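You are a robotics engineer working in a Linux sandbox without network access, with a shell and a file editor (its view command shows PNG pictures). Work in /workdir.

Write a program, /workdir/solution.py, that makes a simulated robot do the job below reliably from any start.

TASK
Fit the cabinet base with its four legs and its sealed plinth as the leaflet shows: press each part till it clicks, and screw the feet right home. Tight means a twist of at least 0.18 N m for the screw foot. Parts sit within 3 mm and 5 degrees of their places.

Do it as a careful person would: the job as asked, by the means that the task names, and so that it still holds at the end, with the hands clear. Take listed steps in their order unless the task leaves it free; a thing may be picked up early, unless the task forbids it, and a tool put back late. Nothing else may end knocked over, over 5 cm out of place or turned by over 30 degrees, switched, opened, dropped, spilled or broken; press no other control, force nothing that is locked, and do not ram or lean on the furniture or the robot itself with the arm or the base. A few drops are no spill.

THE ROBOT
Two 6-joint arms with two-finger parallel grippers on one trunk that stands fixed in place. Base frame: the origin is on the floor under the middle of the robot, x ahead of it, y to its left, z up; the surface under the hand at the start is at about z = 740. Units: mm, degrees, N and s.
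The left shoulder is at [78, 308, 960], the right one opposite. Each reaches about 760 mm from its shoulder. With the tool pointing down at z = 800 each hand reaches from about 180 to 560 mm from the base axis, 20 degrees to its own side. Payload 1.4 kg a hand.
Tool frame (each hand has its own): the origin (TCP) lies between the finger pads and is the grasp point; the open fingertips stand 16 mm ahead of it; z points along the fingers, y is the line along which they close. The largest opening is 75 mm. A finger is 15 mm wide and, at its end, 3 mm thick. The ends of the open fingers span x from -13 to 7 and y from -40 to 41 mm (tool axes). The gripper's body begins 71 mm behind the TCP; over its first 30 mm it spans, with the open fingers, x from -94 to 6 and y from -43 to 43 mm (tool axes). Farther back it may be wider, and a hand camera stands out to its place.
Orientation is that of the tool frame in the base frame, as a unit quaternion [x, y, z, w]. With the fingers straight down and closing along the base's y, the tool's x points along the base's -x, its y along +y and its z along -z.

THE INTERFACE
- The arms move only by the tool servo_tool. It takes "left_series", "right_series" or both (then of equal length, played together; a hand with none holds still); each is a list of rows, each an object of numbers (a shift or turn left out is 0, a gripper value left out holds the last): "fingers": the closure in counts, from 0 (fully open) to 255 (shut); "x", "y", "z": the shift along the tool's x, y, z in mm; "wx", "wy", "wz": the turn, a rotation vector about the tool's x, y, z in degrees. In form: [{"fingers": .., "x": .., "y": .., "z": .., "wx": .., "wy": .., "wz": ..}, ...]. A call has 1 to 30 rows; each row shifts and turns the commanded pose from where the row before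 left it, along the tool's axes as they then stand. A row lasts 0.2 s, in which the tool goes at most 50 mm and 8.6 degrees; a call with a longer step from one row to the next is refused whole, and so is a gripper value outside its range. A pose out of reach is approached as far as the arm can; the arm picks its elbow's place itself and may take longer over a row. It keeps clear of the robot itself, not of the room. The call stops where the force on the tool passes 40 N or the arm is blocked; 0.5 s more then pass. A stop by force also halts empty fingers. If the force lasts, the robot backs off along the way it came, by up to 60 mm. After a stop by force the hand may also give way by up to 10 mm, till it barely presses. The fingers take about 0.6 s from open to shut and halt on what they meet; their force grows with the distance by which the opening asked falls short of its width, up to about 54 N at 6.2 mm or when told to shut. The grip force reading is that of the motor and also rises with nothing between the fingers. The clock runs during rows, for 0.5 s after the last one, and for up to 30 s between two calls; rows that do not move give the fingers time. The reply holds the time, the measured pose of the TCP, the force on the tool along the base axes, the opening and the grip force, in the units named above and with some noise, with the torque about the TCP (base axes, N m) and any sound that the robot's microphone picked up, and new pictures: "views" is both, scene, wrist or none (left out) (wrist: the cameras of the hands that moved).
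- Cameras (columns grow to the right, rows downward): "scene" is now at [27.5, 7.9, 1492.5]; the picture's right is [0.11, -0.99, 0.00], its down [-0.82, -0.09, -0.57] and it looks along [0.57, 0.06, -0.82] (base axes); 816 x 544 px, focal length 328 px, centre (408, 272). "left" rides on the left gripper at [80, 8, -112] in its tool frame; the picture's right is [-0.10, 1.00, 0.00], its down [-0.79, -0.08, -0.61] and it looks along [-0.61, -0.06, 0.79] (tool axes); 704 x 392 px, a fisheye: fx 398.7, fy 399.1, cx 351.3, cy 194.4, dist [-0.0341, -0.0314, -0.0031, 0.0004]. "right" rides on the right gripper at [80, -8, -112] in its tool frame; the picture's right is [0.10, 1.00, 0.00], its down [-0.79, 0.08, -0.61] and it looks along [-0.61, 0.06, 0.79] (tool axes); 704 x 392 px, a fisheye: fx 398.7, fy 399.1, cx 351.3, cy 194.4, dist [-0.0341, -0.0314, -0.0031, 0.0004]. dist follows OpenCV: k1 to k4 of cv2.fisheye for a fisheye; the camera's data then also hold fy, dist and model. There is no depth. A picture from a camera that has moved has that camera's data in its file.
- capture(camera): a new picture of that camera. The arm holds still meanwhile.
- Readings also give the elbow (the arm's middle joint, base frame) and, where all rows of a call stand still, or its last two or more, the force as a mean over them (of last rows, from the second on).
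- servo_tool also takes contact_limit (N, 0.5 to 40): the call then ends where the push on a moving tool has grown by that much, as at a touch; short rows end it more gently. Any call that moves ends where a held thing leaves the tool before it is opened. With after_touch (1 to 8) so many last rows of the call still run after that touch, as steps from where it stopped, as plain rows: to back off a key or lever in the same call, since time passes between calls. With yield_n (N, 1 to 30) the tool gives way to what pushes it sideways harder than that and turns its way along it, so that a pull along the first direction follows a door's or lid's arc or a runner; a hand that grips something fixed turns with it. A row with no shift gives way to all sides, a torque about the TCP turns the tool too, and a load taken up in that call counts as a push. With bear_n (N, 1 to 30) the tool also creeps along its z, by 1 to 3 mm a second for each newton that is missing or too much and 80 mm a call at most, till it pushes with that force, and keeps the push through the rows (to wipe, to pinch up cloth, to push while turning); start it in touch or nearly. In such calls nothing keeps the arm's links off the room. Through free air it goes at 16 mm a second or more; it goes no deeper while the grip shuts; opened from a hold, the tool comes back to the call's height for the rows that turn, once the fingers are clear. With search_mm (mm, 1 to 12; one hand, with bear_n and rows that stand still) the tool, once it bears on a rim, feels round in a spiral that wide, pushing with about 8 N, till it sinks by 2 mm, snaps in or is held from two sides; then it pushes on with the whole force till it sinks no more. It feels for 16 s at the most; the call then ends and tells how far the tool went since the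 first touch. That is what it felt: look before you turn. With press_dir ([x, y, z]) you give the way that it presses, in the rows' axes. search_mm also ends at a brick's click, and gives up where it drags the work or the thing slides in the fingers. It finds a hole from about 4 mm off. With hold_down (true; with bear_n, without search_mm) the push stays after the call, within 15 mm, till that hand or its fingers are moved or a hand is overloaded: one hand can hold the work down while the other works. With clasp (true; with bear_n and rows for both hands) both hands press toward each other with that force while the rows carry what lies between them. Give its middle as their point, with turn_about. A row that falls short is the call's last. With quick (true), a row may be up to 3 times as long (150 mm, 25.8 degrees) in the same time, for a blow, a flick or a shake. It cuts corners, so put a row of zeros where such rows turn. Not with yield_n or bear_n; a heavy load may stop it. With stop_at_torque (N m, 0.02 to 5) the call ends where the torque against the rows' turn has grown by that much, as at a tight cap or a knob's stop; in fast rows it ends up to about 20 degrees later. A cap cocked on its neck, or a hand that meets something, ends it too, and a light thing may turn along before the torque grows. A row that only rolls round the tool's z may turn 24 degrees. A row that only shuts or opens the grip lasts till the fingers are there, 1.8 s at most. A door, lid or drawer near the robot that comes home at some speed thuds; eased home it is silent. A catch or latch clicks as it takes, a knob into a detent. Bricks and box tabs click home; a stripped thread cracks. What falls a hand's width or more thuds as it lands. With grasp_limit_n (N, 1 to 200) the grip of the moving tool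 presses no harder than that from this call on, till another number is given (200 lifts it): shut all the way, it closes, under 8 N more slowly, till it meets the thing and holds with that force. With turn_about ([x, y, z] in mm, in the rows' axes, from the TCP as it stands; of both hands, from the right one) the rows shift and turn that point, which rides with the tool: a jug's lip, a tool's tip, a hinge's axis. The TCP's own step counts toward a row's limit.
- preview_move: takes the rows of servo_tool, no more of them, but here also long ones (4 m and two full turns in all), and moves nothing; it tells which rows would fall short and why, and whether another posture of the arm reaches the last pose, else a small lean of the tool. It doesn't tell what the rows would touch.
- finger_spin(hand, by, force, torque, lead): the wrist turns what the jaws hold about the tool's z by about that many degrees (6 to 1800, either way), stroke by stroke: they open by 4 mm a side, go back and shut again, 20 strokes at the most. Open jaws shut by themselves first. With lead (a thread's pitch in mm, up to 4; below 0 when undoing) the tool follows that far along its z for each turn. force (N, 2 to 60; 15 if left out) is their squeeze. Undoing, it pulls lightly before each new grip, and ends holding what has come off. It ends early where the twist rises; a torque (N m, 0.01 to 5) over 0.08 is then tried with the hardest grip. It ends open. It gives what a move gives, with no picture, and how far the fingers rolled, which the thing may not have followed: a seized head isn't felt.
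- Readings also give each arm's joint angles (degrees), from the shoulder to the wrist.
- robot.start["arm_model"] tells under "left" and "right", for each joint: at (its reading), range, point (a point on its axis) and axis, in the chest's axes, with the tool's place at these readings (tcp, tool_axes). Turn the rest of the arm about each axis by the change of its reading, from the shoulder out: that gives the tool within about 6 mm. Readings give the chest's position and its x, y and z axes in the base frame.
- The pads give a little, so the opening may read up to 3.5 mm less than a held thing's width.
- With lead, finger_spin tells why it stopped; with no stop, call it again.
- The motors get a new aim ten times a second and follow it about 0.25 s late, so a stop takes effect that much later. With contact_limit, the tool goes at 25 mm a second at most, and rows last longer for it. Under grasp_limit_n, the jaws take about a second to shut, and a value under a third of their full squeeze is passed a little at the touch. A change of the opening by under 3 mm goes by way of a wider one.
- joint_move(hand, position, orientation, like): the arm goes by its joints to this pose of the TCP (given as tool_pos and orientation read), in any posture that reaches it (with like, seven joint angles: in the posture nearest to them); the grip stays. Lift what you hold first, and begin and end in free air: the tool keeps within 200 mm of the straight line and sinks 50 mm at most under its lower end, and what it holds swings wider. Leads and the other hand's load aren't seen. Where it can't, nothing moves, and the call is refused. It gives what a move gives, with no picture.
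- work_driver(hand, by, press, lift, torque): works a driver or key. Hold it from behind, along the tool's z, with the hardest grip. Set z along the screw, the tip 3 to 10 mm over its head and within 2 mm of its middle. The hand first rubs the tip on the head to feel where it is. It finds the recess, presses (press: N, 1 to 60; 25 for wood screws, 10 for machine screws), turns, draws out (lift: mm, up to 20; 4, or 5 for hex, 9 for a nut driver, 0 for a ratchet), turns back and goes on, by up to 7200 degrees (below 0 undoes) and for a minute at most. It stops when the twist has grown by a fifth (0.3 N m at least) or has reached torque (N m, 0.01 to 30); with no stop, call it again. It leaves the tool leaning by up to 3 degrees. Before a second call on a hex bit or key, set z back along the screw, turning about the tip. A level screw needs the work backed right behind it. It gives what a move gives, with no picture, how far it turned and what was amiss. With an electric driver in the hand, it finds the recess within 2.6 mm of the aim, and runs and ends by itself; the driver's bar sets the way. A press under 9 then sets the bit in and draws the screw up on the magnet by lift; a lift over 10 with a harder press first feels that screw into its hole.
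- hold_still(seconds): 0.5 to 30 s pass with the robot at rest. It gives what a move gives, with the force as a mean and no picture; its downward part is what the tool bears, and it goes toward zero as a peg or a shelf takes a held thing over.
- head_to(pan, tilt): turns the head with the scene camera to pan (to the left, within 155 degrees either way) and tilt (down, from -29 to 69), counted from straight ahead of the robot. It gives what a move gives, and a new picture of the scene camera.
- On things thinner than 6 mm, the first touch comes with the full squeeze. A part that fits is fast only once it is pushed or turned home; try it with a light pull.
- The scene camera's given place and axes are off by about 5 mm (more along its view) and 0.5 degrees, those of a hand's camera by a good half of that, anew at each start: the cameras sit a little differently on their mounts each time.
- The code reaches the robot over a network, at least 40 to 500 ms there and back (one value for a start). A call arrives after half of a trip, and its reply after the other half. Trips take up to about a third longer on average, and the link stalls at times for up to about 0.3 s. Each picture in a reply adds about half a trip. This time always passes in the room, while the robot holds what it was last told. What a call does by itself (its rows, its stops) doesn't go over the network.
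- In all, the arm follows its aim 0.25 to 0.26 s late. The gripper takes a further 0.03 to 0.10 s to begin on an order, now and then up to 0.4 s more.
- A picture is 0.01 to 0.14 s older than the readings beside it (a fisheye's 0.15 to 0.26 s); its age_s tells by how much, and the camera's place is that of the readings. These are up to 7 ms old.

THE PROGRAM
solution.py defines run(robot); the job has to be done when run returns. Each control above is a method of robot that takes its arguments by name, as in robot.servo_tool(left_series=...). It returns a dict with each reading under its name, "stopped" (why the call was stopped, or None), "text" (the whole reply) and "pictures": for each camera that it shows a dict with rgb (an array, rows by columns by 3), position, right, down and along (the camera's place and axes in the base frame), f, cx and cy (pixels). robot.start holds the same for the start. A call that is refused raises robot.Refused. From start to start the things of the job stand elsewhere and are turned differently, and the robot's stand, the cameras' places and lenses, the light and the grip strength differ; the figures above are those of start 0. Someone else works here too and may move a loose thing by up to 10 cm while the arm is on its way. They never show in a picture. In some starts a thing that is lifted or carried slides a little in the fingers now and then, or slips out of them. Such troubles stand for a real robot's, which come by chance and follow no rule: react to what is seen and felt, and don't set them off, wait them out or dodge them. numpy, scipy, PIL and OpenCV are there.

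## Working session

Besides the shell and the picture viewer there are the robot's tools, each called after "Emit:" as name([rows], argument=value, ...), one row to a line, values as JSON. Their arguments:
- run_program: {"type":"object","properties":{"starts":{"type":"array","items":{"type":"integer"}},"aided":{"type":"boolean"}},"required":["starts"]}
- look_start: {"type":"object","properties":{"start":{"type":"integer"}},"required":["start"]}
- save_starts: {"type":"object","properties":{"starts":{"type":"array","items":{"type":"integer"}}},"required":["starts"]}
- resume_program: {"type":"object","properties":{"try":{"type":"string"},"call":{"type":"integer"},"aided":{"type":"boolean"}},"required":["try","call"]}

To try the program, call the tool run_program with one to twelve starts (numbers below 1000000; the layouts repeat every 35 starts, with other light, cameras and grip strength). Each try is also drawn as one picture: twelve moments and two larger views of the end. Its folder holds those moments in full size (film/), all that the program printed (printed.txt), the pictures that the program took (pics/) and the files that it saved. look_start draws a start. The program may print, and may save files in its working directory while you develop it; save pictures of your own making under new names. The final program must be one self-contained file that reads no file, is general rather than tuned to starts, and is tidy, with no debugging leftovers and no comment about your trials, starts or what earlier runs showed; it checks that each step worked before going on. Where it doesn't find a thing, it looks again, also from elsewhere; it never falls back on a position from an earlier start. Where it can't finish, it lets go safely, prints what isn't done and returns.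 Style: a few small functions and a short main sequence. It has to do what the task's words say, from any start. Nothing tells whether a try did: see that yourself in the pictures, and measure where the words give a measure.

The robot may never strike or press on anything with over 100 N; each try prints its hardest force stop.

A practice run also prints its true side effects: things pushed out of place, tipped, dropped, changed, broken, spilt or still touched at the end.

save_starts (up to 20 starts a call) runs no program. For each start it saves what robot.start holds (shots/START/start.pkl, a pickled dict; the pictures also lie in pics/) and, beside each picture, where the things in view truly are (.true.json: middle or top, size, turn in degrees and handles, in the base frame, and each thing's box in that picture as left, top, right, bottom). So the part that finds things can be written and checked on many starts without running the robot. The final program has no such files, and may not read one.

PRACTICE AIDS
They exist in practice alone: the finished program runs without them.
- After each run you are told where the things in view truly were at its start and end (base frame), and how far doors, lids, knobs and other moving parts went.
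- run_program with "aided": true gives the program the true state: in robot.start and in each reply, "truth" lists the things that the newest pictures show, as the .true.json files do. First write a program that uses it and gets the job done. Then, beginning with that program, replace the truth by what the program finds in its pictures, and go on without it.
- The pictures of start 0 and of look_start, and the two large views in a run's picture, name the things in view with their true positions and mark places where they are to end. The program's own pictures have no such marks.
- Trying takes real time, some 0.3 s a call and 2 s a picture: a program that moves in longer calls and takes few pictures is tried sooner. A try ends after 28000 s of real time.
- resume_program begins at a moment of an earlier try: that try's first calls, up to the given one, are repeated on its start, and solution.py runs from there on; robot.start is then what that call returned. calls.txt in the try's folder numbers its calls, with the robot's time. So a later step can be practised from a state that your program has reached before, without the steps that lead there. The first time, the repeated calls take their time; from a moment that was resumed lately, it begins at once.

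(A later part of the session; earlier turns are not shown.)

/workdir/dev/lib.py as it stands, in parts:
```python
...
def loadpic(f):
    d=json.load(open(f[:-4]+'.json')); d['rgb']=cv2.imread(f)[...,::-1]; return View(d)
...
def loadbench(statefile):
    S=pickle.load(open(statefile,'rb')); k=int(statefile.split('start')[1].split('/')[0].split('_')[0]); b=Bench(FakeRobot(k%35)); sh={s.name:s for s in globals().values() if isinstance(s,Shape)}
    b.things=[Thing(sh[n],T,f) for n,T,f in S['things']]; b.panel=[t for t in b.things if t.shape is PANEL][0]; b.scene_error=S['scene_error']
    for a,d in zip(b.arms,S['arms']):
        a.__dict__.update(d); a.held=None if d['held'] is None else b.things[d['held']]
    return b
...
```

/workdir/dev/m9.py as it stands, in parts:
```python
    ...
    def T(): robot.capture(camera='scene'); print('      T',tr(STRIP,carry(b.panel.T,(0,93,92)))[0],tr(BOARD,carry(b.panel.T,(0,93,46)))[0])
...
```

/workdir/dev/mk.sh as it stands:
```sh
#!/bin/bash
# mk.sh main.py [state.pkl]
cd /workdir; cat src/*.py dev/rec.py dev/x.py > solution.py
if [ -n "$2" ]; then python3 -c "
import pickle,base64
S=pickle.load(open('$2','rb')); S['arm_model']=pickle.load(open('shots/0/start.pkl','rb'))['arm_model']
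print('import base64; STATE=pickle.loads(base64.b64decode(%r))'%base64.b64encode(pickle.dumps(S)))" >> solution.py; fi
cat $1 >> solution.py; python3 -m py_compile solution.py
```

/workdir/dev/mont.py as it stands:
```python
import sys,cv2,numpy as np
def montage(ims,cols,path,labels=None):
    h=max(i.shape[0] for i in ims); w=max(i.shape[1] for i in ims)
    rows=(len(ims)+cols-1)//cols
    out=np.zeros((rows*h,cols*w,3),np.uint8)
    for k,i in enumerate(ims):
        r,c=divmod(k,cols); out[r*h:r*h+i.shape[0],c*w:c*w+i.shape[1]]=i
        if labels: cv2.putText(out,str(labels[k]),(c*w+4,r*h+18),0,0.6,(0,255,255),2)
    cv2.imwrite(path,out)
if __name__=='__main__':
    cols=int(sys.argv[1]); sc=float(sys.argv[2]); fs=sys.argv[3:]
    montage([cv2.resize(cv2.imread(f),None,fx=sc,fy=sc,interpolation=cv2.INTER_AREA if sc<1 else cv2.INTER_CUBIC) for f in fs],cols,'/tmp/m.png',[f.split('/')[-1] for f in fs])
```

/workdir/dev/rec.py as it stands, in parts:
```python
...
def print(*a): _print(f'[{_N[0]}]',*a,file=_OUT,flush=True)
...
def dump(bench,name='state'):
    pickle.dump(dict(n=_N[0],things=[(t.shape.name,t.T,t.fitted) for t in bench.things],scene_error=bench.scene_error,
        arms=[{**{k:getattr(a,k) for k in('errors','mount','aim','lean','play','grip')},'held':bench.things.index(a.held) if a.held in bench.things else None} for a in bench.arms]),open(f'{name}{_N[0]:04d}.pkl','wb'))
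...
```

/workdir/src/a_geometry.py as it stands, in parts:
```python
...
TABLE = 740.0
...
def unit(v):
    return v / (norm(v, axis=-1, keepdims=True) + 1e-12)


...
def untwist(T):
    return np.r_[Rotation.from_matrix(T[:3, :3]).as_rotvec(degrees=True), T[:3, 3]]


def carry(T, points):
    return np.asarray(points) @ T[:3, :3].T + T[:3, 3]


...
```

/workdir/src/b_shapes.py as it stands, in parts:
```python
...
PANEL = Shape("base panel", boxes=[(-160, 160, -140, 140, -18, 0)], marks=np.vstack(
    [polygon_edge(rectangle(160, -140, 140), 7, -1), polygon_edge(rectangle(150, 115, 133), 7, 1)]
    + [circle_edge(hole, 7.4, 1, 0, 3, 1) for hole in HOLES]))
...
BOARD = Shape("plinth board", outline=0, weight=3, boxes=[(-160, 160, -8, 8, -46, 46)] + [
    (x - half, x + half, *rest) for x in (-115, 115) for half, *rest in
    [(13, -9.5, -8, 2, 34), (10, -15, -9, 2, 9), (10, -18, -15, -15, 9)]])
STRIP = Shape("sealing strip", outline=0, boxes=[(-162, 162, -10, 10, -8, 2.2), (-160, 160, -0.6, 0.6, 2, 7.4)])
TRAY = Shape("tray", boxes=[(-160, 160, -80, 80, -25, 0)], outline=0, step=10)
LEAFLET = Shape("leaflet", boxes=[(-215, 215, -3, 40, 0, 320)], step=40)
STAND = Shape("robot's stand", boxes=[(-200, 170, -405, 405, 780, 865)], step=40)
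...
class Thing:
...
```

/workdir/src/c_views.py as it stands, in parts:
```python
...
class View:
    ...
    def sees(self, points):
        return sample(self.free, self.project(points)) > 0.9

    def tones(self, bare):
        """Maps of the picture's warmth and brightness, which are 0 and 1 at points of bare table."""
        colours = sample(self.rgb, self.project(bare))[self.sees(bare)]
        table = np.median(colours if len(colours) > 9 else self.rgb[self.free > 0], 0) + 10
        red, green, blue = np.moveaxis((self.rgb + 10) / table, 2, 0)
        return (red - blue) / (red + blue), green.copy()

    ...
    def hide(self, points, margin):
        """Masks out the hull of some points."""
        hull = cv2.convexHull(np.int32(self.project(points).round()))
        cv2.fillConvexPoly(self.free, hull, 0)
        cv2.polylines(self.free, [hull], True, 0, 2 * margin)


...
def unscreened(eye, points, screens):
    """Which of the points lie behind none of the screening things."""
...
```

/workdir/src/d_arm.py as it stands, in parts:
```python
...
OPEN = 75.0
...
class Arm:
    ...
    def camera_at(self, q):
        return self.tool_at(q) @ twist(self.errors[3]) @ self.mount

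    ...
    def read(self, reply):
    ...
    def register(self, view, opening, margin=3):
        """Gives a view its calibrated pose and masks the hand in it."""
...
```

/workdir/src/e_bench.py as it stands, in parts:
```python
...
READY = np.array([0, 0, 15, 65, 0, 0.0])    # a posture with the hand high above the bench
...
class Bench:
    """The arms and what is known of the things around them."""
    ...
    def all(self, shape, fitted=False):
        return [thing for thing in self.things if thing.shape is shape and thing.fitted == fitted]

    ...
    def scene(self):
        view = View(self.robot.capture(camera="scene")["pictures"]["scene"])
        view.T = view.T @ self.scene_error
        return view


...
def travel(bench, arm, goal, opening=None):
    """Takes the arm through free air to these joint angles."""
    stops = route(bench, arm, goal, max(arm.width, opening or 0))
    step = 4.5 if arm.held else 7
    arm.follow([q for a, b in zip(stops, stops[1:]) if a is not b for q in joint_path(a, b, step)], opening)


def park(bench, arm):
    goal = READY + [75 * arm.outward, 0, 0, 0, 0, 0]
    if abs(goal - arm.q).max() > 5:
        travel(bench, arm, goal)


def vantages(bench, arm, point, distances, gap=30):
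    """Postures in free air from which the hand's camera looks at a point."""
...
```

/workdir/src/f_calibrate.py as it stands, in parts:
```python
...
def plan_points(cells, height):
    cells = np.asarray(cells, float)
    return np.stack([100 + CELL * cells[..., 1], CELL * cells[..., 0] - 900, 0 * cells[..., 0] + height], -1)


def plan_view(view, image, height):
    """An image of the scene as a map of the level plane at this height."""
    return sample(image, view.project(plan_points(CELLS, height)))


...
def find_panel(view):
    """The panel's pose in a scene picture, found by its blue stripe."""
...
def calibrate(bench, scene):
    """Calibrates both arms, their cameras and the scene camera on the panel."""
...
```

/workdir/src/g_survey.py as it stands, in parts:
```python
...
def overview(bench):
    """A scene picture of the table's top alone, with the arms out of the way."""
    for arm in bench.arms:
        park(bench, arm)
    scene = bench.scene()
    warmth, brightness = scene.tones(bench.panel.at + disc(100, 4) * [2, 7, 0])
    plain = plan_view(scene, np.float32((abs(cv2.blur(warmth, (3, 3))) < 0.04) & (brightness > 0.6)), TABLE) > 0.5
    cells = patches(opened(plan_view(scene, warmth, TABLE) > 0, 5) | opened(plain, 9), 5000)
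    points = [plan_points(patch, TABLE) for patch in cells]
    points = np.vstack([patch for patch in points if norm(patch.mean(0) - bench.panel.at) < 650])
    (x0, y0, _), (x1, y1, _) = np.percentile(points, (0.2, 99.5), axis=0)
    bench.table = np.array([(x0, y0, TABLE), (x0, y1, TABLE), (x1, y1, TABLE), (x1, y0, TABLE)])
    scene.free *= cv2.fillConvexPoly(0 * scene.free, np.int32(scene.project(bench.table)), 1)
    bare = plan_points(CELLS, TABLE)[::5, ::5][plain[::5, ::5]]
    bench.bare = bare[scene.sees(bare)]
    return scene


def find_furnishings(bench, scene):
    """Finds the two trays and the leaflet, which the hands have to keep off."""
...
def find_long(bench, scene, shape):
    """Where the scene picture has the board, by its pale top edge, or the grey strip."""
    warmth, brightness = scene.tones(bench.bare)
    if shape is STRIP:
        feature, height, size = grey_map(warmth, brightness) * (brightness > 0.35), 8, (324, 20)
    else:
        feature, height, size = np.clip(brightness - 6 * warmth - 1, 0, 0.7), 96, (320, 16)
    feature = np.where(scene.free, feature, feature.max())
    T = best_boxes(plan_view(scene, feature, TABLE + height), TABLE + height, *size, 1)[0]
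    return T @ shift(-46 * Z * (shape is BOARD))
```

View /tmp/m.png

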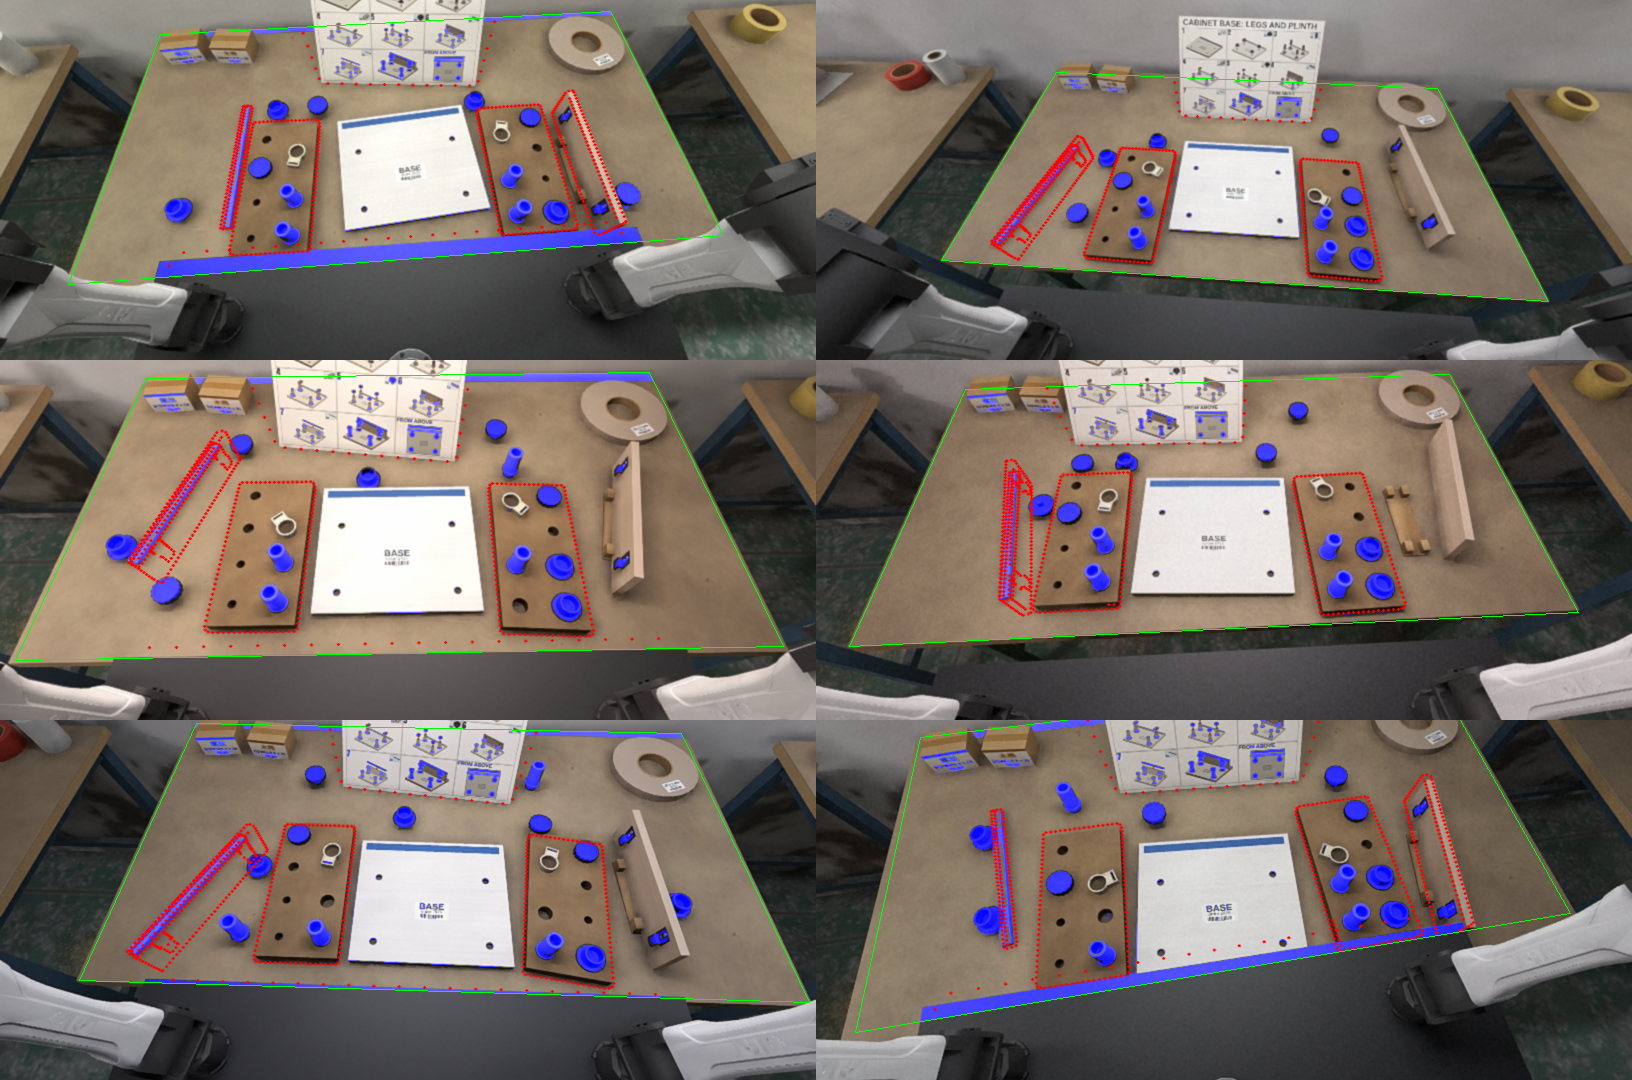

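```bash
cd /workdir && python3 - <<'EOF'
s=open('src/g_survey.py').read()
s=s.replace("np.clip(brightness - 6 * warmth - 1, 0, 0.7), 96","np.clip(brightness - 6 * warmth - 1, 0, 0.7) * (brightness > 1), 96")
s=s.replace('''    bare = plan_points(CELLS, TABLE)[::5''','''    scene.hide(STAND.points, 4)
    bare = plan_points(CELLS, TABLE)[::5''')
s+='''# ---------------------------------------------------------------- finding the small parts

def cream_map(warmth, brightness):
    return np.float32((warmth < -0.01) & (brightness > 1.25))


def spots(bench, scene, colour, least):
    """The middles of the patches of a colour in the scene picture that no known thing explains."""
    rest = copy(scene)
    rest.free = cv2.erode(scene.free, np.ones((5, 5)))
    for thing in bench.things:
        if thing.shape is not TRAY and (thing.shape is not PANEL or colour is cream_map):
            rest.hide(carry(thing.T, thing.shape.points), 1)
    plan = plan_view(scene, colour(*scene.tones(bench.bare)) * rest.free, TABLE + 30)
    plan, found = cv2.blur(plan, (15, 15)) - 0.7 * cv2.blur(plan, (45, 45)), []
    while plan.max() > least:
        at = cv2.minMaxLoc(plan)[3]
        cv2.circle(plan, at, 24, 0, -1)
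        found.append(plan_points(at, TABLE + 30))
    return [point for point in found if min(norm(point - arm.base) for arm in bench.arms) < 790]


def look_over(bench, arm, points):
    """Hand pictures in which each of the points shows from near by, from two directions."""
    points, screens = np.reshape(points, (-1, 3)), bench.all(BOARD) + bench.all(LEAFLET) + bench.all(STAND)
    postures = [q for point in points for q in vantages(bench, arm, point, (210, 270))]
    if not postures:
        return []
    blank, sights, merits, views = arm.look(), [], [], []
    blank.free = cv2.erode(blank.free, np.ones((75, 75)))
    for q in postures:
        blank.T = arm.camera_at(q)
        sight = blank.T[:3, 3] - points
        clear = blank.sees(points) & unscreened(blank.T[:3, 3], points - 22 * Z, screens)
        sights.append(unit(sight))
        merits.append(clear * np.clip((380 - norm(sight, axis=1)) / 160, 0, 1) ** 0.5)
    sights, merits, wanted = np.array(sights), np.array(merits), np.full(len(points), 2)
    while (merits @ wanted).any():
        k = np.argmax(merits @ wanted / (150 + norm(postures - arm.q, axis=1)))
        seen = merits[k] > 0
        try:
            travel(bench, arm, postures[k], OPEN)
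        except Setback:
            merits[k] = 0
            continue
        views.append(arm.look())
        wanted = np.maximum(wanted - seen, 0)
        merits[((sights * sights[k]).sum(2) > np.cos(np.radians(32))) & seen] = 0
    print('looked', arm.side, len(points), len(postures), len(views), wanted)  #DBG
    park(bench, arm)
    return views


'''
open('src/g_survey.py','w').write(s)
s=open('dev/rec.py').read()
s=s.replace("scene_error=bench.scene_error,","scene_error=bench.scene_error,extra=dict(table=bench.table,bare=bench.bare),").replace("b.scene_error=S['scene_error']","b.scene_error=S['scene_error']; b.__dict__.update(S.get('extra',{}))")
open('dev/rec.py','w').write(s)
s=open('dev/lib.py').read()
s=s.replace("b.scene_error=S['scene_error']","b.scene_error=S['scene_error']; b.__dict__.update(S.get('extra',{}))")
open('dev/lib.py','w').write(s)
EOF
cat > dev/m10.py <<'EOF'
@harness
def run(robot):
    b=Bench(robot)
    for a in b.arms: park(b,a)
    sc=b.scene(); b.panel=Thing(PANEL,find_panel(sc)); b.things.append(b.panel)
    calibrate(b,sc); sc=overview(b); find_furnishings(b,sc)
    L=[Thing(s,find_long(b,sc,s)) for s in (BOARD,STRIP)]; b.things+=L; dump(b)
    P=spots(b,sc,grey_map,.25)+spots(b,sc,cream_map,.25); print(np.array(P)[:,:2].tolist())
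    P+=[carry(t.T,(x,0,t.shape.top+22)) for t in L for x in (-140,140)]
    for a in b.arms: look_over(b,a,[p for p in P if p[1]*a.outward>0])
EOF
dev/mk.sh dev/m10.py; cd dev; cat > t37.py <<'EOF'
from lib import *
import lib,time
lib.park=lambda *a:0
for R in ('014_start2','014_start6','014_start17'):
    R='../runs/'+R; b=loadbench(sorted(glob.glob(R+'/state*.pkl'))[0]); b.things=b.things[:2]
    def sc_():
        v=loadpic(R+'/pics/004_scene.png'); v.T=v.T@b.scene_error; return v
    b.scene=sc_; sc=overview(b); find_furnishings(b,sc)
    L=[Thing(s,find_long(b,sc,s)) for s in (BOARD,STRIP)]; b.things+=L; print([untwist(t.T)[2:] for t in L])
    P=spots(b,sc,grey_map,.25); C=spots(b,sc,cream_map,.25); print(len(P),np.array(C).tolist()); P+=C
    P+=[carry(t.T,(x,0,t.shape.top+22)) for t in L for x in (-140,140)]
    for a in b.arms: a.q=READY+[75*a.outward,0,0,0,0,0]; a.held=None
    for a in b.arms:
        def look():
            v=loadpic(R+f'/pics/000_{a.side}.png'); v.q=a.q; return a.register(v,75)
        def trav(b,a,q,o): a.q=q
        a.look=look; lib.travel=trav; t0=time.time(); look_over(b,a,[p for p in P if p[1]*a.outward>0]); print(time.time()-t0); a.q=READY+[75*a.outward,0,0,0,0,0]
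EOF
python3 t37.py
```

```text
[array([   3.  ,  333.85, -422.53,  790.  ]), array([  0., 404., 380., 748.])]
20 [[632.0, -570.0, 770.0], [444.0, -260.0, 770.0], [386.0, 240.0, 770.0]]
looked left 14 290 9 [0 0 0 0 0 0 2 0 1 2 0 0 0 0]
1.4795172214508057
looked right 13 382 7 [0 0 0 0 0 0 0 2 2 0 0 0 0]
1.7871127128601074
[array([   4.5 ,  483.7 , -456.57,  790.  ]), array([-16.5 , 427.51, 533.37, 748.  ])]
14 [[734.0, -574.0, 770.0], [494.0, 220.0, 770.0], [434.0, -224.0, 770.0]]
looked left 10 282 7 [0 0 0 0 0 0 2 0 0 0]
1.1672520637512207
looked right 11 435 7 [0 0 0 0 0 0 0 0 0 0 0]
1.5966401100158691
[array([ -16.5 ,  441.65, -447.02,  790.  ]), array([-16.5 , 518.85, 489.63, 748.  ])]
15 [[686.0, -562.0, 770.0], [794.0, 484.0, 770.0], [786.0, 418.0, 770.0], [454.0, 254.0, 770.0], [474.0, -248.0, 770.0]]
looked left 13 269 9 [0 0 0 0 0 0 0 1 1 0 0 0 0]
1.2031872272491455
looked right 11 349 6 [0 0 0 0 0 0 0 0 0 0 0]
1.3477108478546143
```

Emit:
run_program(starts=[3,4,10,12,19,22,24,28,29,30,31,34], aided=true)

```text
start 3: the program ran to its end; ended at 229 s after 97 calls; force stops 0; side effects: none; picture: runs/024_start3/film.png
truly, at the start (base frame, mm): cabinet base panel middle [329.0, -52.0, 749.0], turned -88.0 degrees; plinth clip middle [455.0, 171.0, 773.0], turned 33.0 degrees; plinth clip middle [412.0, -284.0, 773.0], turned -100.0 degrees; plinth board middle [392.0, -455.0, 792.0], turned -178.0 degrees; leg socket middle [267.0, 418.0, 757.0], turned -122.0 degrees; leg tube middle [214.0, 176.0, 786.0], turned -92.0 degrees; screw foot middle [377.0, 257.0, 762.0], turned -92.0 degrees; leg socket middle [291.0, -235.0, 769.0], turned -175.0 degrees; leg tube middle [225.0, -567.0, 779.0], turned -123.0 degrees;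 screw foot middle [372.0, -366.0, 762.0], turned -88.0 degrees; leg socket middle [353.0, 318.0, 764.0], turned -63.0 degrees; leg tube middle [294.0, 174.0, 786.0], turned -92.0 degrees; screw foot middle [648.0, 257.0, 759.0], turned -2.0 degrees; leg socket middle [508.0, -271.0, 760.0], turned -55.0 degrees; leg tube middle [534.0, -157.0, 779.0], turned 121.0 degrees; screw foot middle [388.0, -562.0, 759.0], turned -69.0 degrees
truly, at the end (base frame, mm): cabinet base panel middle [329.0, -52.0, 749.0], turned -88.0 degrees; plinth clip middle [455.0, 171.0, 773.0], turned 33.0 degrees; plinth clip middle [412.0, -284.0, 773.0], turned -100.0 degrees; plinth board middle [392.0, -455.0, 792.0], turned -178.0 degrees; leg socket middle [267.0, 418.0, 757.0], turned -122.0 degrees; leg tube middle [214.0, 176.0, 786.0], turned -92.0 degrees; screw foot middle [377.0, 257.0, 762.0], turned -92.0 degrees; leg socket middle [291.0, -235.0, 769.0], turned -175.0 degrees; leg tube middle [225.0, -567.0, 779.0], turned -123.0 degrees; screw foot middle [372.0, -366.0, 762.0], turned -88.0 degrees; leg socket middle [353.0, 318.0, 764.0], turned -63.0 degrees; leg tube middle [294.0, 174.0, 786.0], turned -92.0 degrees; screw foot middle [648.0, 257.0, 759.0], turned -2.0 degrees; leg socket middle [508.0, -271.0, 760.0], turned -55.0 degrees; leg tube middle [534.0, -157.0, 779.0], turned 121.0 degrees; screw foot middle [388.0, -562.0, 759.0], turned -69.0 degrees

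start 4: the program ran to its end; ended at 218 s after 99 calls; force stops 0; side effects: none; picture: runs/024_start4/film.png
truly, at the start (base frame, mm): cabinet base panel middle [461.0, -109.0, 749.0], turned -95.0 degrees; plinth clip middle [482.0, 126.0, 773.0], turned -163.0 degrees; plinth clip middle [478.0, -335.0, 773.0], turned -102.0 degrees; plinth board middle [414.0, -647.0, 786.0], turned 11.0 degrees; leg socket middle [491.0, 275.0, 758.0], turned 154.0 degrees; leg tube middle [373.0, 376.0, 779.0], turned -70.0 degrees; screw foot middle [406.0, 207.0, 762.0], turned -92.0 degrees; leg socket middle [275.0, -415.0, 771.0], turned -90.0 degrees; leg tube middle [275.0, -330.0, 786.0], turned -90.0 degrees; screw foot middle [529.0, -480.0, 758.0], turned 160.0 degrees; leg socket middle [259.0, 338.0, 757.0], turned 133.0 degrees; leg tube middle [323.0, 125.0, 786.0], turned -92.0 degrees; screw foot middle [641.0, 194.0, 759.0], turned 128.0 degrees; leg socket middle [289.0, -201.0, 758.0], turned 54.0 degrees; leg tube middle [355.0, -330.0, 786.0], turned -90.0 degrees; screw foot middle [601.0, -369.0, 759.0], turned -88.0 degrees
truly, at the end (base frame, mm): cabinet base panel middle [461.0, -109.0, 749.0], turned -95.0 degrees; plinth clip middle [482.0, 126.0, 773.0], turned -163.0 degrees; plinth clip middle [478.0, -335.0, 773.0], turned -102.0 degrees; plinth board middle [414.0, -647.0, 786.0], turned 11.0 degrees; leg socket middle [491.0, 275.0, 758.0], turned 154.0 degrees; leg tube middle [373.0, 376.0, 779.0], turned -70.0 degrees; screw foot middle [406.0, 207.0, 762.0], turned -92.0 degrees; leg socket middle [275.0, -415.0, 771.0], turned -90.0 degrees; leg tube middle [275.0, -330.0, 786.0], turned -90.0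 degrees; screw foot middle [529.0, -480.0, 758.0], turned 160.0 degrees; leg socket middle [259.0, 338.0, 757.0], turned 133.0 degrees; leg tube middle [323.0, 125.0, 786.0], turned -92.0 degrees; screw foot middle [641.0, 194.0, 759.0], turned 128.0 degrees; leg socket middle [289.0, -201.0, 758.0], turned 54.0 degrees; leg tube middle [355.0, -330.0, 786.0], turned -90.0 degrees; screw foot middle [601.0, -369.0, 759.0], turned -88.0 degrees

start 10: the program ran to its end; ended at 216 s after 95 calls; force stops 0; side effects: none; picture: runs/024_start10/film.png
truly, at the start (base frame, mm): cabinet base panel middle [353.0, -39.0, 749.0], turned -87.0 degrees; plinth clip middle [462.0, 184.0, 773.0], turned -53.0 degrees; plinth clip middle [445.0, -336.0, 773.0], turned 43.0 degrees; plinth board middle [357.0, -457.0, 792.0], turned -180.0 degrees; leg socket middle [360.0, 402.0, 758.0], turned -83.0 degrees; leg tube middle [225.0, 180.0, 786.0], turned -90.0 degrees; screw foot middle [385.0, 265.0, 762.0], turned -90.0 degrees; leg socket middle [348.0, -539.0, 757.0], turned 10.0 degrees; leg tube middle [237.0, -277.0, 786.0], turned -87.0 degrees; screw foot middle [540.0, -260.0, 760.0], turned 175.0 degrees; leg socket middle [483.0, 394.0, 766.0], turned 4.0 degrees; leg tube middle [548.0, 27.0, 779.0], turned -4.0 degrees; screw foot middle [465.0, 265.0, 762.0], turned -90.0 degrees; leg socket middle [201.0, -216.0, 758.0], turned -173.0 degrees; leg tube middle [317.0, -272.0, 786.0], turned -87.0 degrees; screw foot middle [543.0, -373.0, 760.0], turned 147.0 degrees
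truly, at the end (base frame, mm): cabinet base panel middle [353.0, -39.0, 749.0], turned -87.0 degrees; plinth clip middle [462.0, 184.0, 773.0], turned -53.0 degrees; plinth clip middle [445.0, -336.0, 773.0], turned 43.0 degrees; plinth board middle [357.0, -457.0, 792.0], turned -180.0 degrees; leg socket middle [360.0, 402.0, 758.0], turned -83.0 degrees; leg tube middle [225.0, 180.0, 786.0], turned -90.0 degrees; screw foot middle [385.0, 265.0, 762.0], turned -90.0 degrees; leg socket middle [348.0, -539.0, 757.0], turned 10.0 degrees; leg tube middle [237.0, -277.0, 786.0], turned -87.0 degrees; screw foot middle [540.0, -260.0, 760.0], turned 175.0 degrees; leg socket middle [483.0, 394.0, 766.0], turned 4.0 degrees; leg tube middle [548.0, 27.0, 779.0], turned -4.0 degrees; screw foot middle [465.0, 265.0, 762.0], turned -90.0 degrees; leg socket middle [201.0, -216.0, 758.0], turned -173.0 degrees; leg tube middle [317.0, -272.0, 786.0], turned -87.0 degrees; screw foot middle [543.0, -373.0, 760.0], turned 147.0 degrees

start 12: the program ran to its end; ended at 218 s after 90 calls; force stops 0; side effects: none; picture: runs/024_start12/film.png
truly, at the start (base frame, mm): cabinet base panel middle [395.0, 9.0, 749.0], turned -93.0 degrees; plinth clip middle [500.0, 231.0, 773.0], turned 142.0 degrees; plinth clip middle [387.0, -222.0, 773.0], turned 116.0 degrees; plinth board middle [371.0, -443.0, 792.0], turned 163.0 degrees; leg socket middle [259.0, 409.0, 768.0], turned 130.0 degrees; leg tube middle [345.0, 517.0, 779.0], turned -173.0 degrees; screw foot middle [612.0, 356.0, 759.0], turned -72.0 degrees; leg socket middle [237.0, -301.0, 771.0], turned -89.0 degrees; leg tube middle [590.0, -76.0, 779.0], turned -27.0 degrees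; screw foot middle [397.0, -298.0, 762.0], turned -89.0 degrees; leg socket middle [396.0, 372.0, 768.0], turned -178.0 degrees; leg tube middle [355.0, 230.0, 786.0], turned -90.0 degrees; screw foot middle [515.0, 315.0, 762.0], turned -90.0 degrees; leg socket middle [317.0, -299.0, 771.0], turned -89.0 degrees; leg tube middle [316.0, -214.0, 786.0], turned -89.0 degrees; screw foot middle [602.0, -342.0, 759.0], turned 148.0 degrees
truly, at the end (base frame, mm): cabinet base panel middle [395.0, 9.0, 749.0], turned -93.0 degrees; plinth clip middle [500.0, 231.0, 773.0], turned 142.0 degrees; plinth clip middle [387.0, -222.0, 773.0], turned 116.0 degrees; plinth board middle [371.0, -443.0, 792.0], turned 163.0 degrees; leg socket middle [259.0, 409.0, 768.0], turned 130.0 degrees; leg tube middle [345.0, 517.0, 779.0], turned -173.0 degrees; screw foot middle [612.0, 356.0, 759.0], turned -72.0 degrees; leg socket middle [237.0, -301.0, 771.0], turned -89.0 degrees; leg tube middle [590.0, -76.0, 779.0], turned -27.0 degrees; screw foot middle [397.0, -298.0, 762.0], turned -89.0 degrees; leg socket middle [396.0, 372.0, 768.0], turned -178.0 degrees; leg tube middle [355.0, 230.0, 786.0], turned -90.0 degrees; screw foot middle [515.0, 315.0, 762.0], turned -90.0 degrees; leg socket middle [317.0, -299.0, 771.0], turned -89.0 degrees; leg tube middle [316.0, -214.0, 786.0], turned -89.0 degrees; screw foot middle [602.0, -342.0, 759.0], turned 148.0 degrees

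start 19: the program ran to its end; ended at 184 s after 85 calls; force stops 0; side effects: none; picture: runs/024_start19/film.png
truly, at the start (base frame, mm): cabinet base panel middle [389.0, 13.0, 749.0], turned -93.0 degrees; plinth clip middle [415.0, 310.0, 773.0], turned 121.0 degrees; plinth clip middle [472.0, -232.0, 773.0], turned 28.0 degrees; plinth board middle [453.0, -456.0, 792.0], turned 160.0 degrees; leg socket middle [251.0, 435.0, 758.0], turned -93.0 degrees; leg tube middle [549.0, 491.0, 779.0], turned -114.0 degrees; screw foot middle [614.0, 330.0, 759.0], turned 129.0 degrees; leg socket middle [315.0, -212.0, 771.0], turned -111.0 degrees; leg tube middle [241.0, -221.0, 786.0], turned -89.0 degrees; screw foot middle [403.0, -303.0, 762.0], turned -89.0 degrees; leg socket middle [370.0, 488.0, 757.0], turned -43.0 degrees; leg tube middle [355.0, 230.0, 786.0], turned -90.0 degrees; screw foot middle [599.0, 235.0, 759.0], turned 63.0 degrees; leg socket middle [323.0, -304.0, 771.0], turned -89.0 degrees; leg tube middle [583.0, -211.0, 779.0], turned 170.0 degrees; screw foot middle [644.0, -287.0, 759.0], turned 29.0 degrees
truly, at the end (base frame, mm): cabinet base panel middle [389.0, 13.0, 749.0], turned -93.0 degrees; plinth clip middle [415.0, 310.0, 773.0], turned 121.0 degrees; plinth clip middle [472.0, -232.0, 773.0], turned 28.0 degrees; plinth board middle [453.0, -456.0, 792.0], turned 160.0 degrees; leg socket middle [251.0, 435.0, 758.0], turned -93.0 degrees; leg tube middle [549.0, 491.0, 779.0], turned -114.0 degrees; screw foot middle [614.0, 330.0, 759.0], turned 129.0 degrees; leg socket middle [315.0, -212.0, 771.0], turned -111.0 degrees; leg tube middle [241.0, -221.0, 786.0], turned -89.0 degrees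; screw foot middle [403.0, -303.0, 762.0], turned -89.0 degrees; leg socket middle [370.0, 488.0, 757.0], turned -43.0 degrees; leg tube middle [355.0, 230.0, 786.0], turned -90.0 degrees; screw foot middle [599.0, 235.0, 759.0], turned 63.0 degrees; leg socket middle [323.0, -304.0, 771.0], turned -89.0 degrees; leg tube middle [583.0, -211.0, 779.0], turned 170.0 degrees; screw foot middle [644.0, -287.0, 759.0], turned 29.0 degrees

start 22: the program ran to its end; ended at 198 s after 86 calls; force stops 0; side effects: none; picture: runs/024_start22/film.png
truly, at the start (base frame, mm): cabinet base panel middle [380.0, -87.0, 749.0], turned -91.0 degrees; plinth clip middle [462.0, 134.0, 773.0], turned 80.0 degrees; plinth clip middle [441.0, -304.0, 773.0], turned 124.0 degrees; plinth board middle [432.0, -503.0, 792.0], turned 168.0 degrees; leg socket middle [415.0, 381.0, 757.0], turned -22.0 degrees; leg tube middle [275.0, 130.0, 786.0], turned -90.0 degrees; screw foot middle [435.0, 215.0, 762.0], turned -90.0 degrees; leg socket middle [259.0, -395.0, 771.0], turned -90.0 degrees; leg tube middle [259.0, -310.0, 786.0], turned -90.0 degrees; screw foot middle [419.0, -394.0, 762.0], turned -90.0 degrees; leg socket middle [335.0, 275.0, 760.0], turned -13.0 degrees; leg tube middle [639.0, 224.0, 758.0], turned 88.0 degrees; screw foot middle [572.0, 152.0, 760.0], turned -83.0 degrees; leg socket middle [339.0, -395.0, 771.0], turned -90.0 degrees; leg tube middle [339.0, -310.0, 786.0], turned -90.0 degrees; screw foot middle [564.0, -358.0, 758.0], turned 146.0 degrees
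truly, at the end (base frame, mm): cabinet base panel middle [380.0, -87.0, 749.0], turned -91.0 degrees; plinth clip middle [462.0, 134.0, 773.0], turned 80.0 degrees; plinth clip middle [441.0, -304.0, 773.0], turned 124.0 degrees; plinth board middle [432.0, -503.0, 792.0], turned 168.0 degrees; leg socket middle [415.0, 381.0, 757.0], turned -22.0 degrees; leg tube middle [275.0, 130.0, 786.0], turned -90.0 degrees; screw foot middle [435.0, 215.0, 762.0], turned -90.0 degrees; leg socket middle [259.0, -395.0, 771.0], turned -90.0 degrees; leg tube middle [259.0, -310.0, 786.0], turned -90.0 degrees; screw foot middle [419.0, -394.0, 762.0], turned -90.0 degrees; leg socket middle [335.0, 275.0, 760.0], turned -13.0 degrees; leg tube middle [639.0, 224.0, 758.0], turned 88.0 degrees; screw foot middle [572.0, 152.0, 760.0], turned -83.0 degrees; leg socket middle [339.0, -395.0, 771.0], turned -90.0 degrees; leg tube middle [339.0, -310.0, 786.0], turned -90.0 degrees; screw foot middle [564.0, -358.0, 758.0], turned 146.0 degrees

start 24: the program ran to its end; ended at 225 s after 96 calls; force stops 0; side effects: none; picture: runs/024_start24/film.png
truly, at the start (base frame, mm): cabinet base panel middle [309.0, -42.0, 749.0], turned -94.0 degrees; plinth clip middle [373.0, 181.0, 773.0], turned -161.0 degrees; plinth clip middle [362.0, -291.0, 773.0], turned -32.0 degrees; plinth board middle [315.0, -480.0, 792.0], turned 171.0 degrees; leg socket middle [531.0, 437.0, 758.0], turned 3.0 degrees; leg tube middle [225.0, 180.0, 786.0], turned -90.0 degrees; screw foot middle [385.0, 265.0, 762.0], turned -90.0 degrees; leg socket middle [220.0, -373.0, 771.0], turned -89.0 degrees; leg tube middle [219.0, -288.0, 786.0], turned -89.0 degrees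; screw foot middle [564.0, -354.0, 759.0], turned 91.0 degrees; leg socket middle [337.0, 406.0, 758.0], turned 139.0 degrees; leg tube middle [587.0, 248.0, 779.0], turned 87.0 degrees; screw foot middle [525.0, 68.0, 759.0], turned -154.0 degrees; leg socket middle [300.0, -371.0, 771.0], turned -89.0 degrees; leg tube middle [299.0, -286.0, 786.0], turned -89.0 degrees; screw foot middle [460.0, -368.0, 762.0], turned -89.0 degrees
truly, at the end (base frame, mm): cabinet base panel middle [309.0, -42.0, 749.0], turned -94.0 degrees; plinth clip middle [373.0, 181.0, 773.0], turned -161.0 degrees; plinth clip middle [362.0, -291.0, 773.0], turned -32.0 degrees; plinth board middle [315.0, -480.0, 792.0], turned 171.0 degrees; leg socket middle [531.0, 437.0, 758.0], turned 3.0 degrees; leg tube middle [225.0, 180.0, 786.0], turned -90.0 degrees; screw foot middle [385.0, 265.0, 762.0], turned -90.0 degrees; leg socket middle [220.0, -373.0, 771.0], turned -89.0 degrees; leg tube middle [219.0, -288.0, 786.0], turned -89.0 degrees; screw foot middle [564.0, -354.0, 759.0], turned 91.0 degrees; leg socket middle [337.0, 406.0, 758.0], turned 139.0 degrees; leg tube middle [587.0, 248.0, 779.0], turned 87.0 degrees; screw foot middle [525.0, 68.0, 759.0], turned -154.0 degrees; leg socket middle [300.0, -371.0, 771.0], turned -89.0 degrees; leg tube middle [299.0, -286.0, 786.0], turned -89.0 degrees; screw foot middle [460.0, -368.0, 762.0], turned -89.0 degrees

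start 28: the program ran to its end; ended at 168 s after 80 calls; force stops 0; side effects: none; picture: runs/024_start28/film.png
truly, at the start (base frame, mm): cabinet base panel middle [463.0, -6.0, 749.0], turned -180.0 degrees; plinth clip middle [534.0, 227.0, 773.0], turned 57.0 degrees; plinth clip middle [496.0, -204.0, 773.0], turned -103.0 degrees; plinth board middle [472.0, -405.0, 792.0], turned 175.0 degrees; leg socket middle [312.0, 380.0, 758.0], turned -16.0 degrees; leg tube middle [385.0, 146.0, 769.0], turned -170.0 degrees; screw foot middle [470.0, 309.0, 762.0], turned -92.0 degrees; leg socket middle [434.0, -500.0, 757.0], turned 79.0 degrees; leg tube middle [293.0, -198.0, 786.0], turned -91.0 degrees; screw foot middle [683.0, -331.0, 759.0], turned -171.0 degrees; leg socket middle [573.0, 372.0, 758.0], turned 145.0 degrees; leg tube middle [462.0, 521.0, 779.0], turned 159.0 degrees; screw foot middle [679.0, 267.0, 759.0], turned -95.0 degrees; leg socket middle [372.0, -283.0, 771.0], turned -91.0 degrees; leg tube middle [373.0, -198.0, 786.0], turned -91.0 degrees; screw foot middle [532.0, -285.0, 762.0], turned -91.0 degrees
truly, at the end (base frame, mm): cabinet base panel middle [463.0, -6.0, 749.0], turned -180.0 degrees; plinth clip middle [534.0, 227.0, 773.0], turned 57.0 degrees; plinth clip middle [496.0, -204.0, 773.0], turned -103.0 degrees; plinth board middle [472.0, -405.0, 792.0], turned 175.0 degrees; leg socket middle [312.0, 380.0, 758.0], turned -16.0 degrees; leg tube middle [385.0, 146.0, 769.0], turned -170.0 degrees; screw foot middle [470.0, 309.0, 762.0], turned -92.0 degrees; leg socket middle [434.0, -500.0, 757.0], turned 79.0 degrees; leg tube middle [293.0, -198.0, 786.0], turned -91.0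 degrees; screw foot middle [683.0, -331.0, 759.0], turned -171.0 degrees; leg socket middle [573.0, 372.0, 758.0], turned 145.0 degrees; leg tube middle [462.0, 521.0, 779.0], turned 159.0 degrees; screw foot middle [679.0, 267.0, 759.0], turned -95.0 degrees; leg socket middle [372.0, -283.0, 771.0], turned -91.0 degrees; leg tube middle [373.0, -198.0, 786.0], turned -91.0 degrees; screw foot middle [532.0, -285.0, 762.0], turned -91.0 degrees

start 29: the program ran to its end; ended at 185 s after 86 calls; force stops 0; side effects: none; picture: runs/024_start29/film.png
truly, at the start (base frame, mm): cabinet base panel middle [436.0, 5.0, 749.0], turned -93.0 degrees; plinth clip middle [512.0, 234.0, 773.0], turned 80.0 degrees; plinth clip middle [519.0, -239.0, 773.0], turned -66.0 degrees; plinth board middle [503.0, -519.0, 786.0], turned -13.0 degrees; leg socket middle [519.0, 386.0, 757.0], turned -24.0 degrees; leg tube middle [325.0, 230.0, 786.0], turned -90.0 degrees; screw foot middle [485.0, 315.0, 762.0], turned -90.0 degrees; leg socket middle [289.0, -313.0, 771.0], turned -89.0 degrees; leg tube middle [287.0, -228.0, 786.0], turned -89.0 degrees; screw foot middle [634.0, -128.0, 759.0], turned 160.0 degrees; leg socket middle [633.0, 209.0, 757.0], turned 13.0 degrees; leg tube middle [405.0, 230.0, 786.0], turned -90.0 degrees; screw foot middle [623.0, 307.0, 760.0], turned -154.0 degrees; leg socket middle [369.0, -311.0, 771.0], turned -89.0 degrees; leg tube middle [367.0, -226.0, 786.0], turned -89.0 degrees; screw foot middle [772.0, -226.0, 759.0], turned -69.0 degrees
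truly, at the end (base frame, mm): cabinet base panel middle [436.0, 5.0, 749.0], turned -93.0 degrees; plinth clip middle [512.0, 234.0, 773.0], turned 80.0 degrees; plinth clip middle [519.0, -239.0, 773.0], turned -66.0 degrees; plinth board middle [503.0, -519.0, 786.0], turned -13.0 degrees; leg socket middle [519.0, 386.0, 757.0], turned -24.0 degrees; leg tube middle [325.0, 230.0, 786.0], turned -90.0 degrees; screw foot middle [485.0, 315.0, 762.0], turned -90.0 degrees; leg socket middle [289.0, -313.0, 771.0], turned -89.0 degrees; leg tube middle [287.0, -228.0, 786.0], turned -89.0 degrees; screw foot middle [634.0, -128.0, 759.0], turned 160.0 degrees; leg socket middle [633.0, 209.0, 757.0], turned 13.0 degrees; leg tube middle [405.0, 230.0, 786.0], turned -90.0 degrees; screw foot middle [623.0, 307.0, 760.0], turned -154.0 degrees; leg socket middle [369.0, -311.0, 771.0], turned -89.0 degrees; leg tube middle [367.0, -226.0, 786.0], turned -89.0 degrees; screw foot middle [772.0, -226.0, 759.0], turned -69.0 degrees

start 30: the program ran to its end; ended at 209 s after 90 calls; force stops 0; side effects: none; picture: runs/024_start30/film.png
truly, at the start (base frame, mm): cabinet base panel middle [432.0, -265.0, 749.0], turned -89.0 degrees; plinth clip middle [503.0, -27.0, 773.0], turned -156.0 degrees; plinth clip middle [540.0, -491.0, 773.0], turned -155.0 degrees; plinth board middle [445.0, -660.0, 792.0], turned 180.0 degrees; leg socket middle [266.0, -227.0, 758.0], turned -83.0 degrees; leg tube middle [539.0, 169.0, 779.0], turned -130.0 degrees; screw foot middle [488.0, 56.0, 762.0], turned -88.0 degrees; leg socket middle [417.0, -442.0, 769.0], turned 141.0 degrees; leg tube middle [306.0, -497.0, 786.0], turned -89.0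 degrees; screw foot middle [467.0, -579.0, 762.0], turned -89.0 degrees; leg socket middle [594.0, 231.0, 758.0], turned -4.0 degrees; leg tube middle [309.0, 144.0, 779.0], turned 54.0 degrees; screw foot middle [403.0, 115.0, 760.0], turned 173.0 degrees; leg socket middle [387.0, -580.0, 771.0], turned -89.0 degrees; leg tube middle [554.0, -735.0, 779.0], turned -89.0 degrees; screw foot middle [653.0, -547.0, 759.0], turned -120.0 degrees
truly, at the end (base frame, mm): cabinet base panel middle [432.0, -265.0, 749.0], turned -89.0 degrees; plinth clip middle [503.0, -27.0, 773.0], turned -156.0 degrees; plinth clip middle [540.0, -491.0, 773.0], turned -155.0 degrees; plinth board middle [445.0, -660.0, 792.0], turned 180.0 degrees; leg socket middle [266.0, -227.0, 758.0], turned -83.0 degrees; leg tube middle [539.0, 169.0, 779.0], turned -130.0 degrees; screw foot middle [488.0, 56.0, 762.0], turned -88.0 degrees; leg socket middle [417.0, -442.0, 769.0], turned 141.0 degrees; leg tube middle [306.0, -497.0, 786.0], turned -89.0 degrees; screw foot middle [467.0, -579.0, 762.0], turned -89.0 degrees; leg socket middle [594.0, 231.0, 758.0], turned -4.0 degrees; leg tube middle [309.0, 144.0, 779.0], turned 54.0 degrees; screw foot middle [403.0, 115.0, 760.0], turned 173.0 degrees; leg socket middle [387.0, -580.0, 771.0], turned -89.0 degrees; leg tube middle [554.0, -735.0, 779.0], turned -89.0 degrees; screw foot middle [653.0, -547.0, 759.0], turned -120.0 degrees

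start 31: the program ran to its end; ended at 175 s after 83 calls; force stops 0; side effects: none; picture: runs/024_start31/film.png
truly, at the start (base frame, mm): cabinet base panel middle [420.0, -10.0, 749.0], turned -89.0 degrees; plinth clip middle [462.0, 242.0, 773.0], turned -71.0 degrees; plinth clip middle [586.0, -233.0, 773.0], turned 144.0 degrees; plinth board middle [431.0, -492.0, 786.0], turned -4.0 degrees; leg socket middle [596.0, 220.0, 757.0], turned -3.0 degrees; leg tube middle [236.0, 119.0, 779.0], turned 85.0 degrees; screw foot middle [545.0, 316.0, 760.0], turned 8.0 degrees; leg socket middle [262.0, -420.0, 757.0], turned 177.0 degrees; leg tube middle [334.0, -248.0, 786.0], turned -86.0 degrees; screw foot middle [499.0, -323.0, 762.0], turned -86.0 degrees; leg socket middle [467.0, 438.0, 758.0], turned 151.0 degrees; leg tube middle [325.0, 238.0, 786.0], turned -91.0 degrees; screw foot middle [309.0, 480.0, 759.0], turned -16.0 degrees; leg socket middle [420.0, -328.0, 771.0], turned -86.0 degrees; leg tube middle [414.0, -243.0, 786.0], turned -86.0 degrees; screw foot middle [597.0, -381.0, 758.0], turned 34.0 degrees
truly, at the end (base frame, mm): cabinet base panel middle [420.0, -10.0, 749.0], turned -89.0 degrees; plinth clip middle [462.0, 242.0, 773.0], turned -71.0 degrees; plinth clip middle [586.0, -233.0, 773.0], turned 144.0 degrees; plinth board middle [431.0, -492.0, 786.0], turned -4.0 degrees; leg socket middle [596.0, 220.0, 757.0], turned -3.0 degrees; leg tube middle [236.0, 119.0, 779.0], turned 85.0 degrees; screw foot middle [545.0, 316.0, 760.0], turned 8.0 degrees; leg socket middle [262.0, -420.0, 757.0], turned 177.0 degrees; leg tube middle [334.0, -248.0, 786.0], turned -86.0 degrees; screw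 foot middle [499.0, -323.0, 762.0], turned -86.0 degrees; leg socket middle [467.0, 438.0, 758.0], turned 151.0 degrees; leg tube middle [325.0, 238.0, 786.0], turned -91.0 degrees; screw foot middle [309.0, 480.0, 759.0], turned -16.0 degrees; leg socket middle [420.0, -328.0, 771.0], turned -86.0 degrees; leg tube middle [414.0, -243.0, 786.0], turned -86.0 degrees; screw foot middle [597.0, -381.0, 758.0], turned 34.0 degrees

start 34: the program ran to its end; ended at 202 s after 92 calls; force stops 0; side effects: none; picture: runs/024_start34/film.png
truly, at the start (base frame, mm): cabinet base panel middle [385.0, -101.0, 749.0], turned -91.0 degrees; plinth clip middle [440.0, 139.0, 773.0], turned 81.0 degrees; plinth clip middle [454.0, -337.0, 773.0], turned -103.0 degrees; plinth board middle [364.0, -552.0, 792.0], turned 178.0 degrees; leg socket middle [299.0, 343.0, 768.0], turned 73.0 degrees; leg tube middle [253.0, 130.0, 786.0], turned -89.0 degrees; screw foot middle [411.0, 219.0, 762.0], turned -89.0 degrees; leg socket middle [231.0, -269.0, 768.0], turned 138.0 degrees; leg tube middle [598.0, -145.0, 779.0], turned 34.0 degrees; screw foot middle [410.0, -416.0, 762.0], turned -91.0 degrees; leg socket middle [445.0, 395.0, 758.0], turned -135.0 degrees; leg tube middle [600.0, 178.0, 758.0], turned 118.0 degrees; screw foot middle [635.0, 127.0, 759.0], turned -171.0 degrees; leg socket middle [330.0, -415.0, 771.0], turned -91.0 degrees; leg tube middle [331.0, -330.0, 786.0], turned -91.0 degrees; screw foot middle [581.0, -386.0, 759.0], turned 86.0 degrees
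truly, at the end (base frame, mm): cabinet base panel middle [385.0, -101.0, 749.0], turned -91.0 degrees; plinth clip middle [440.0, 139.0, 773.0], turned 81.0 degrees; plinth clip middle [454.0, -337.0, 773.0], turned -103.0 degrees; plinth board middle [364.0, -552.0, 792.0], turned 178.0 degrees; leg socket middle [299.0, 343.0, 768.0], turned 73.0 degrees; leg tube middle [253.0, 130.0, 786.0], turned -89.0 degrees; screw foot middle [411.0, 219.0, 762.0], turned -89.0 degrees; leg socket middle [231.0, -269.0, 768.0], turned 138.0 degrees; leg tube middle [598.0, -145.0, 779.0], turned 34.0 degrees; screw foot middle [410.0, -416.0, 762.0], turned -91.0 degrees; leg socket middle [445.0, 395.0, 758.0], turned -135.0 degrees; leg tube middle [600.0, 178.0, 758.0], turned 118.0 degrees; screw foot middle [635.0, 127.0, 759.0], turned -171.0 degrees; leg socket middle [330.0, -415.0, 771.0], turned -91.0 degrees; leg tube middle [331.0, -330.0, 786.0], turned -91.0 degrees; screw foot middle [581.0, -386.0, 759.0], turned 86.0 degrees
```

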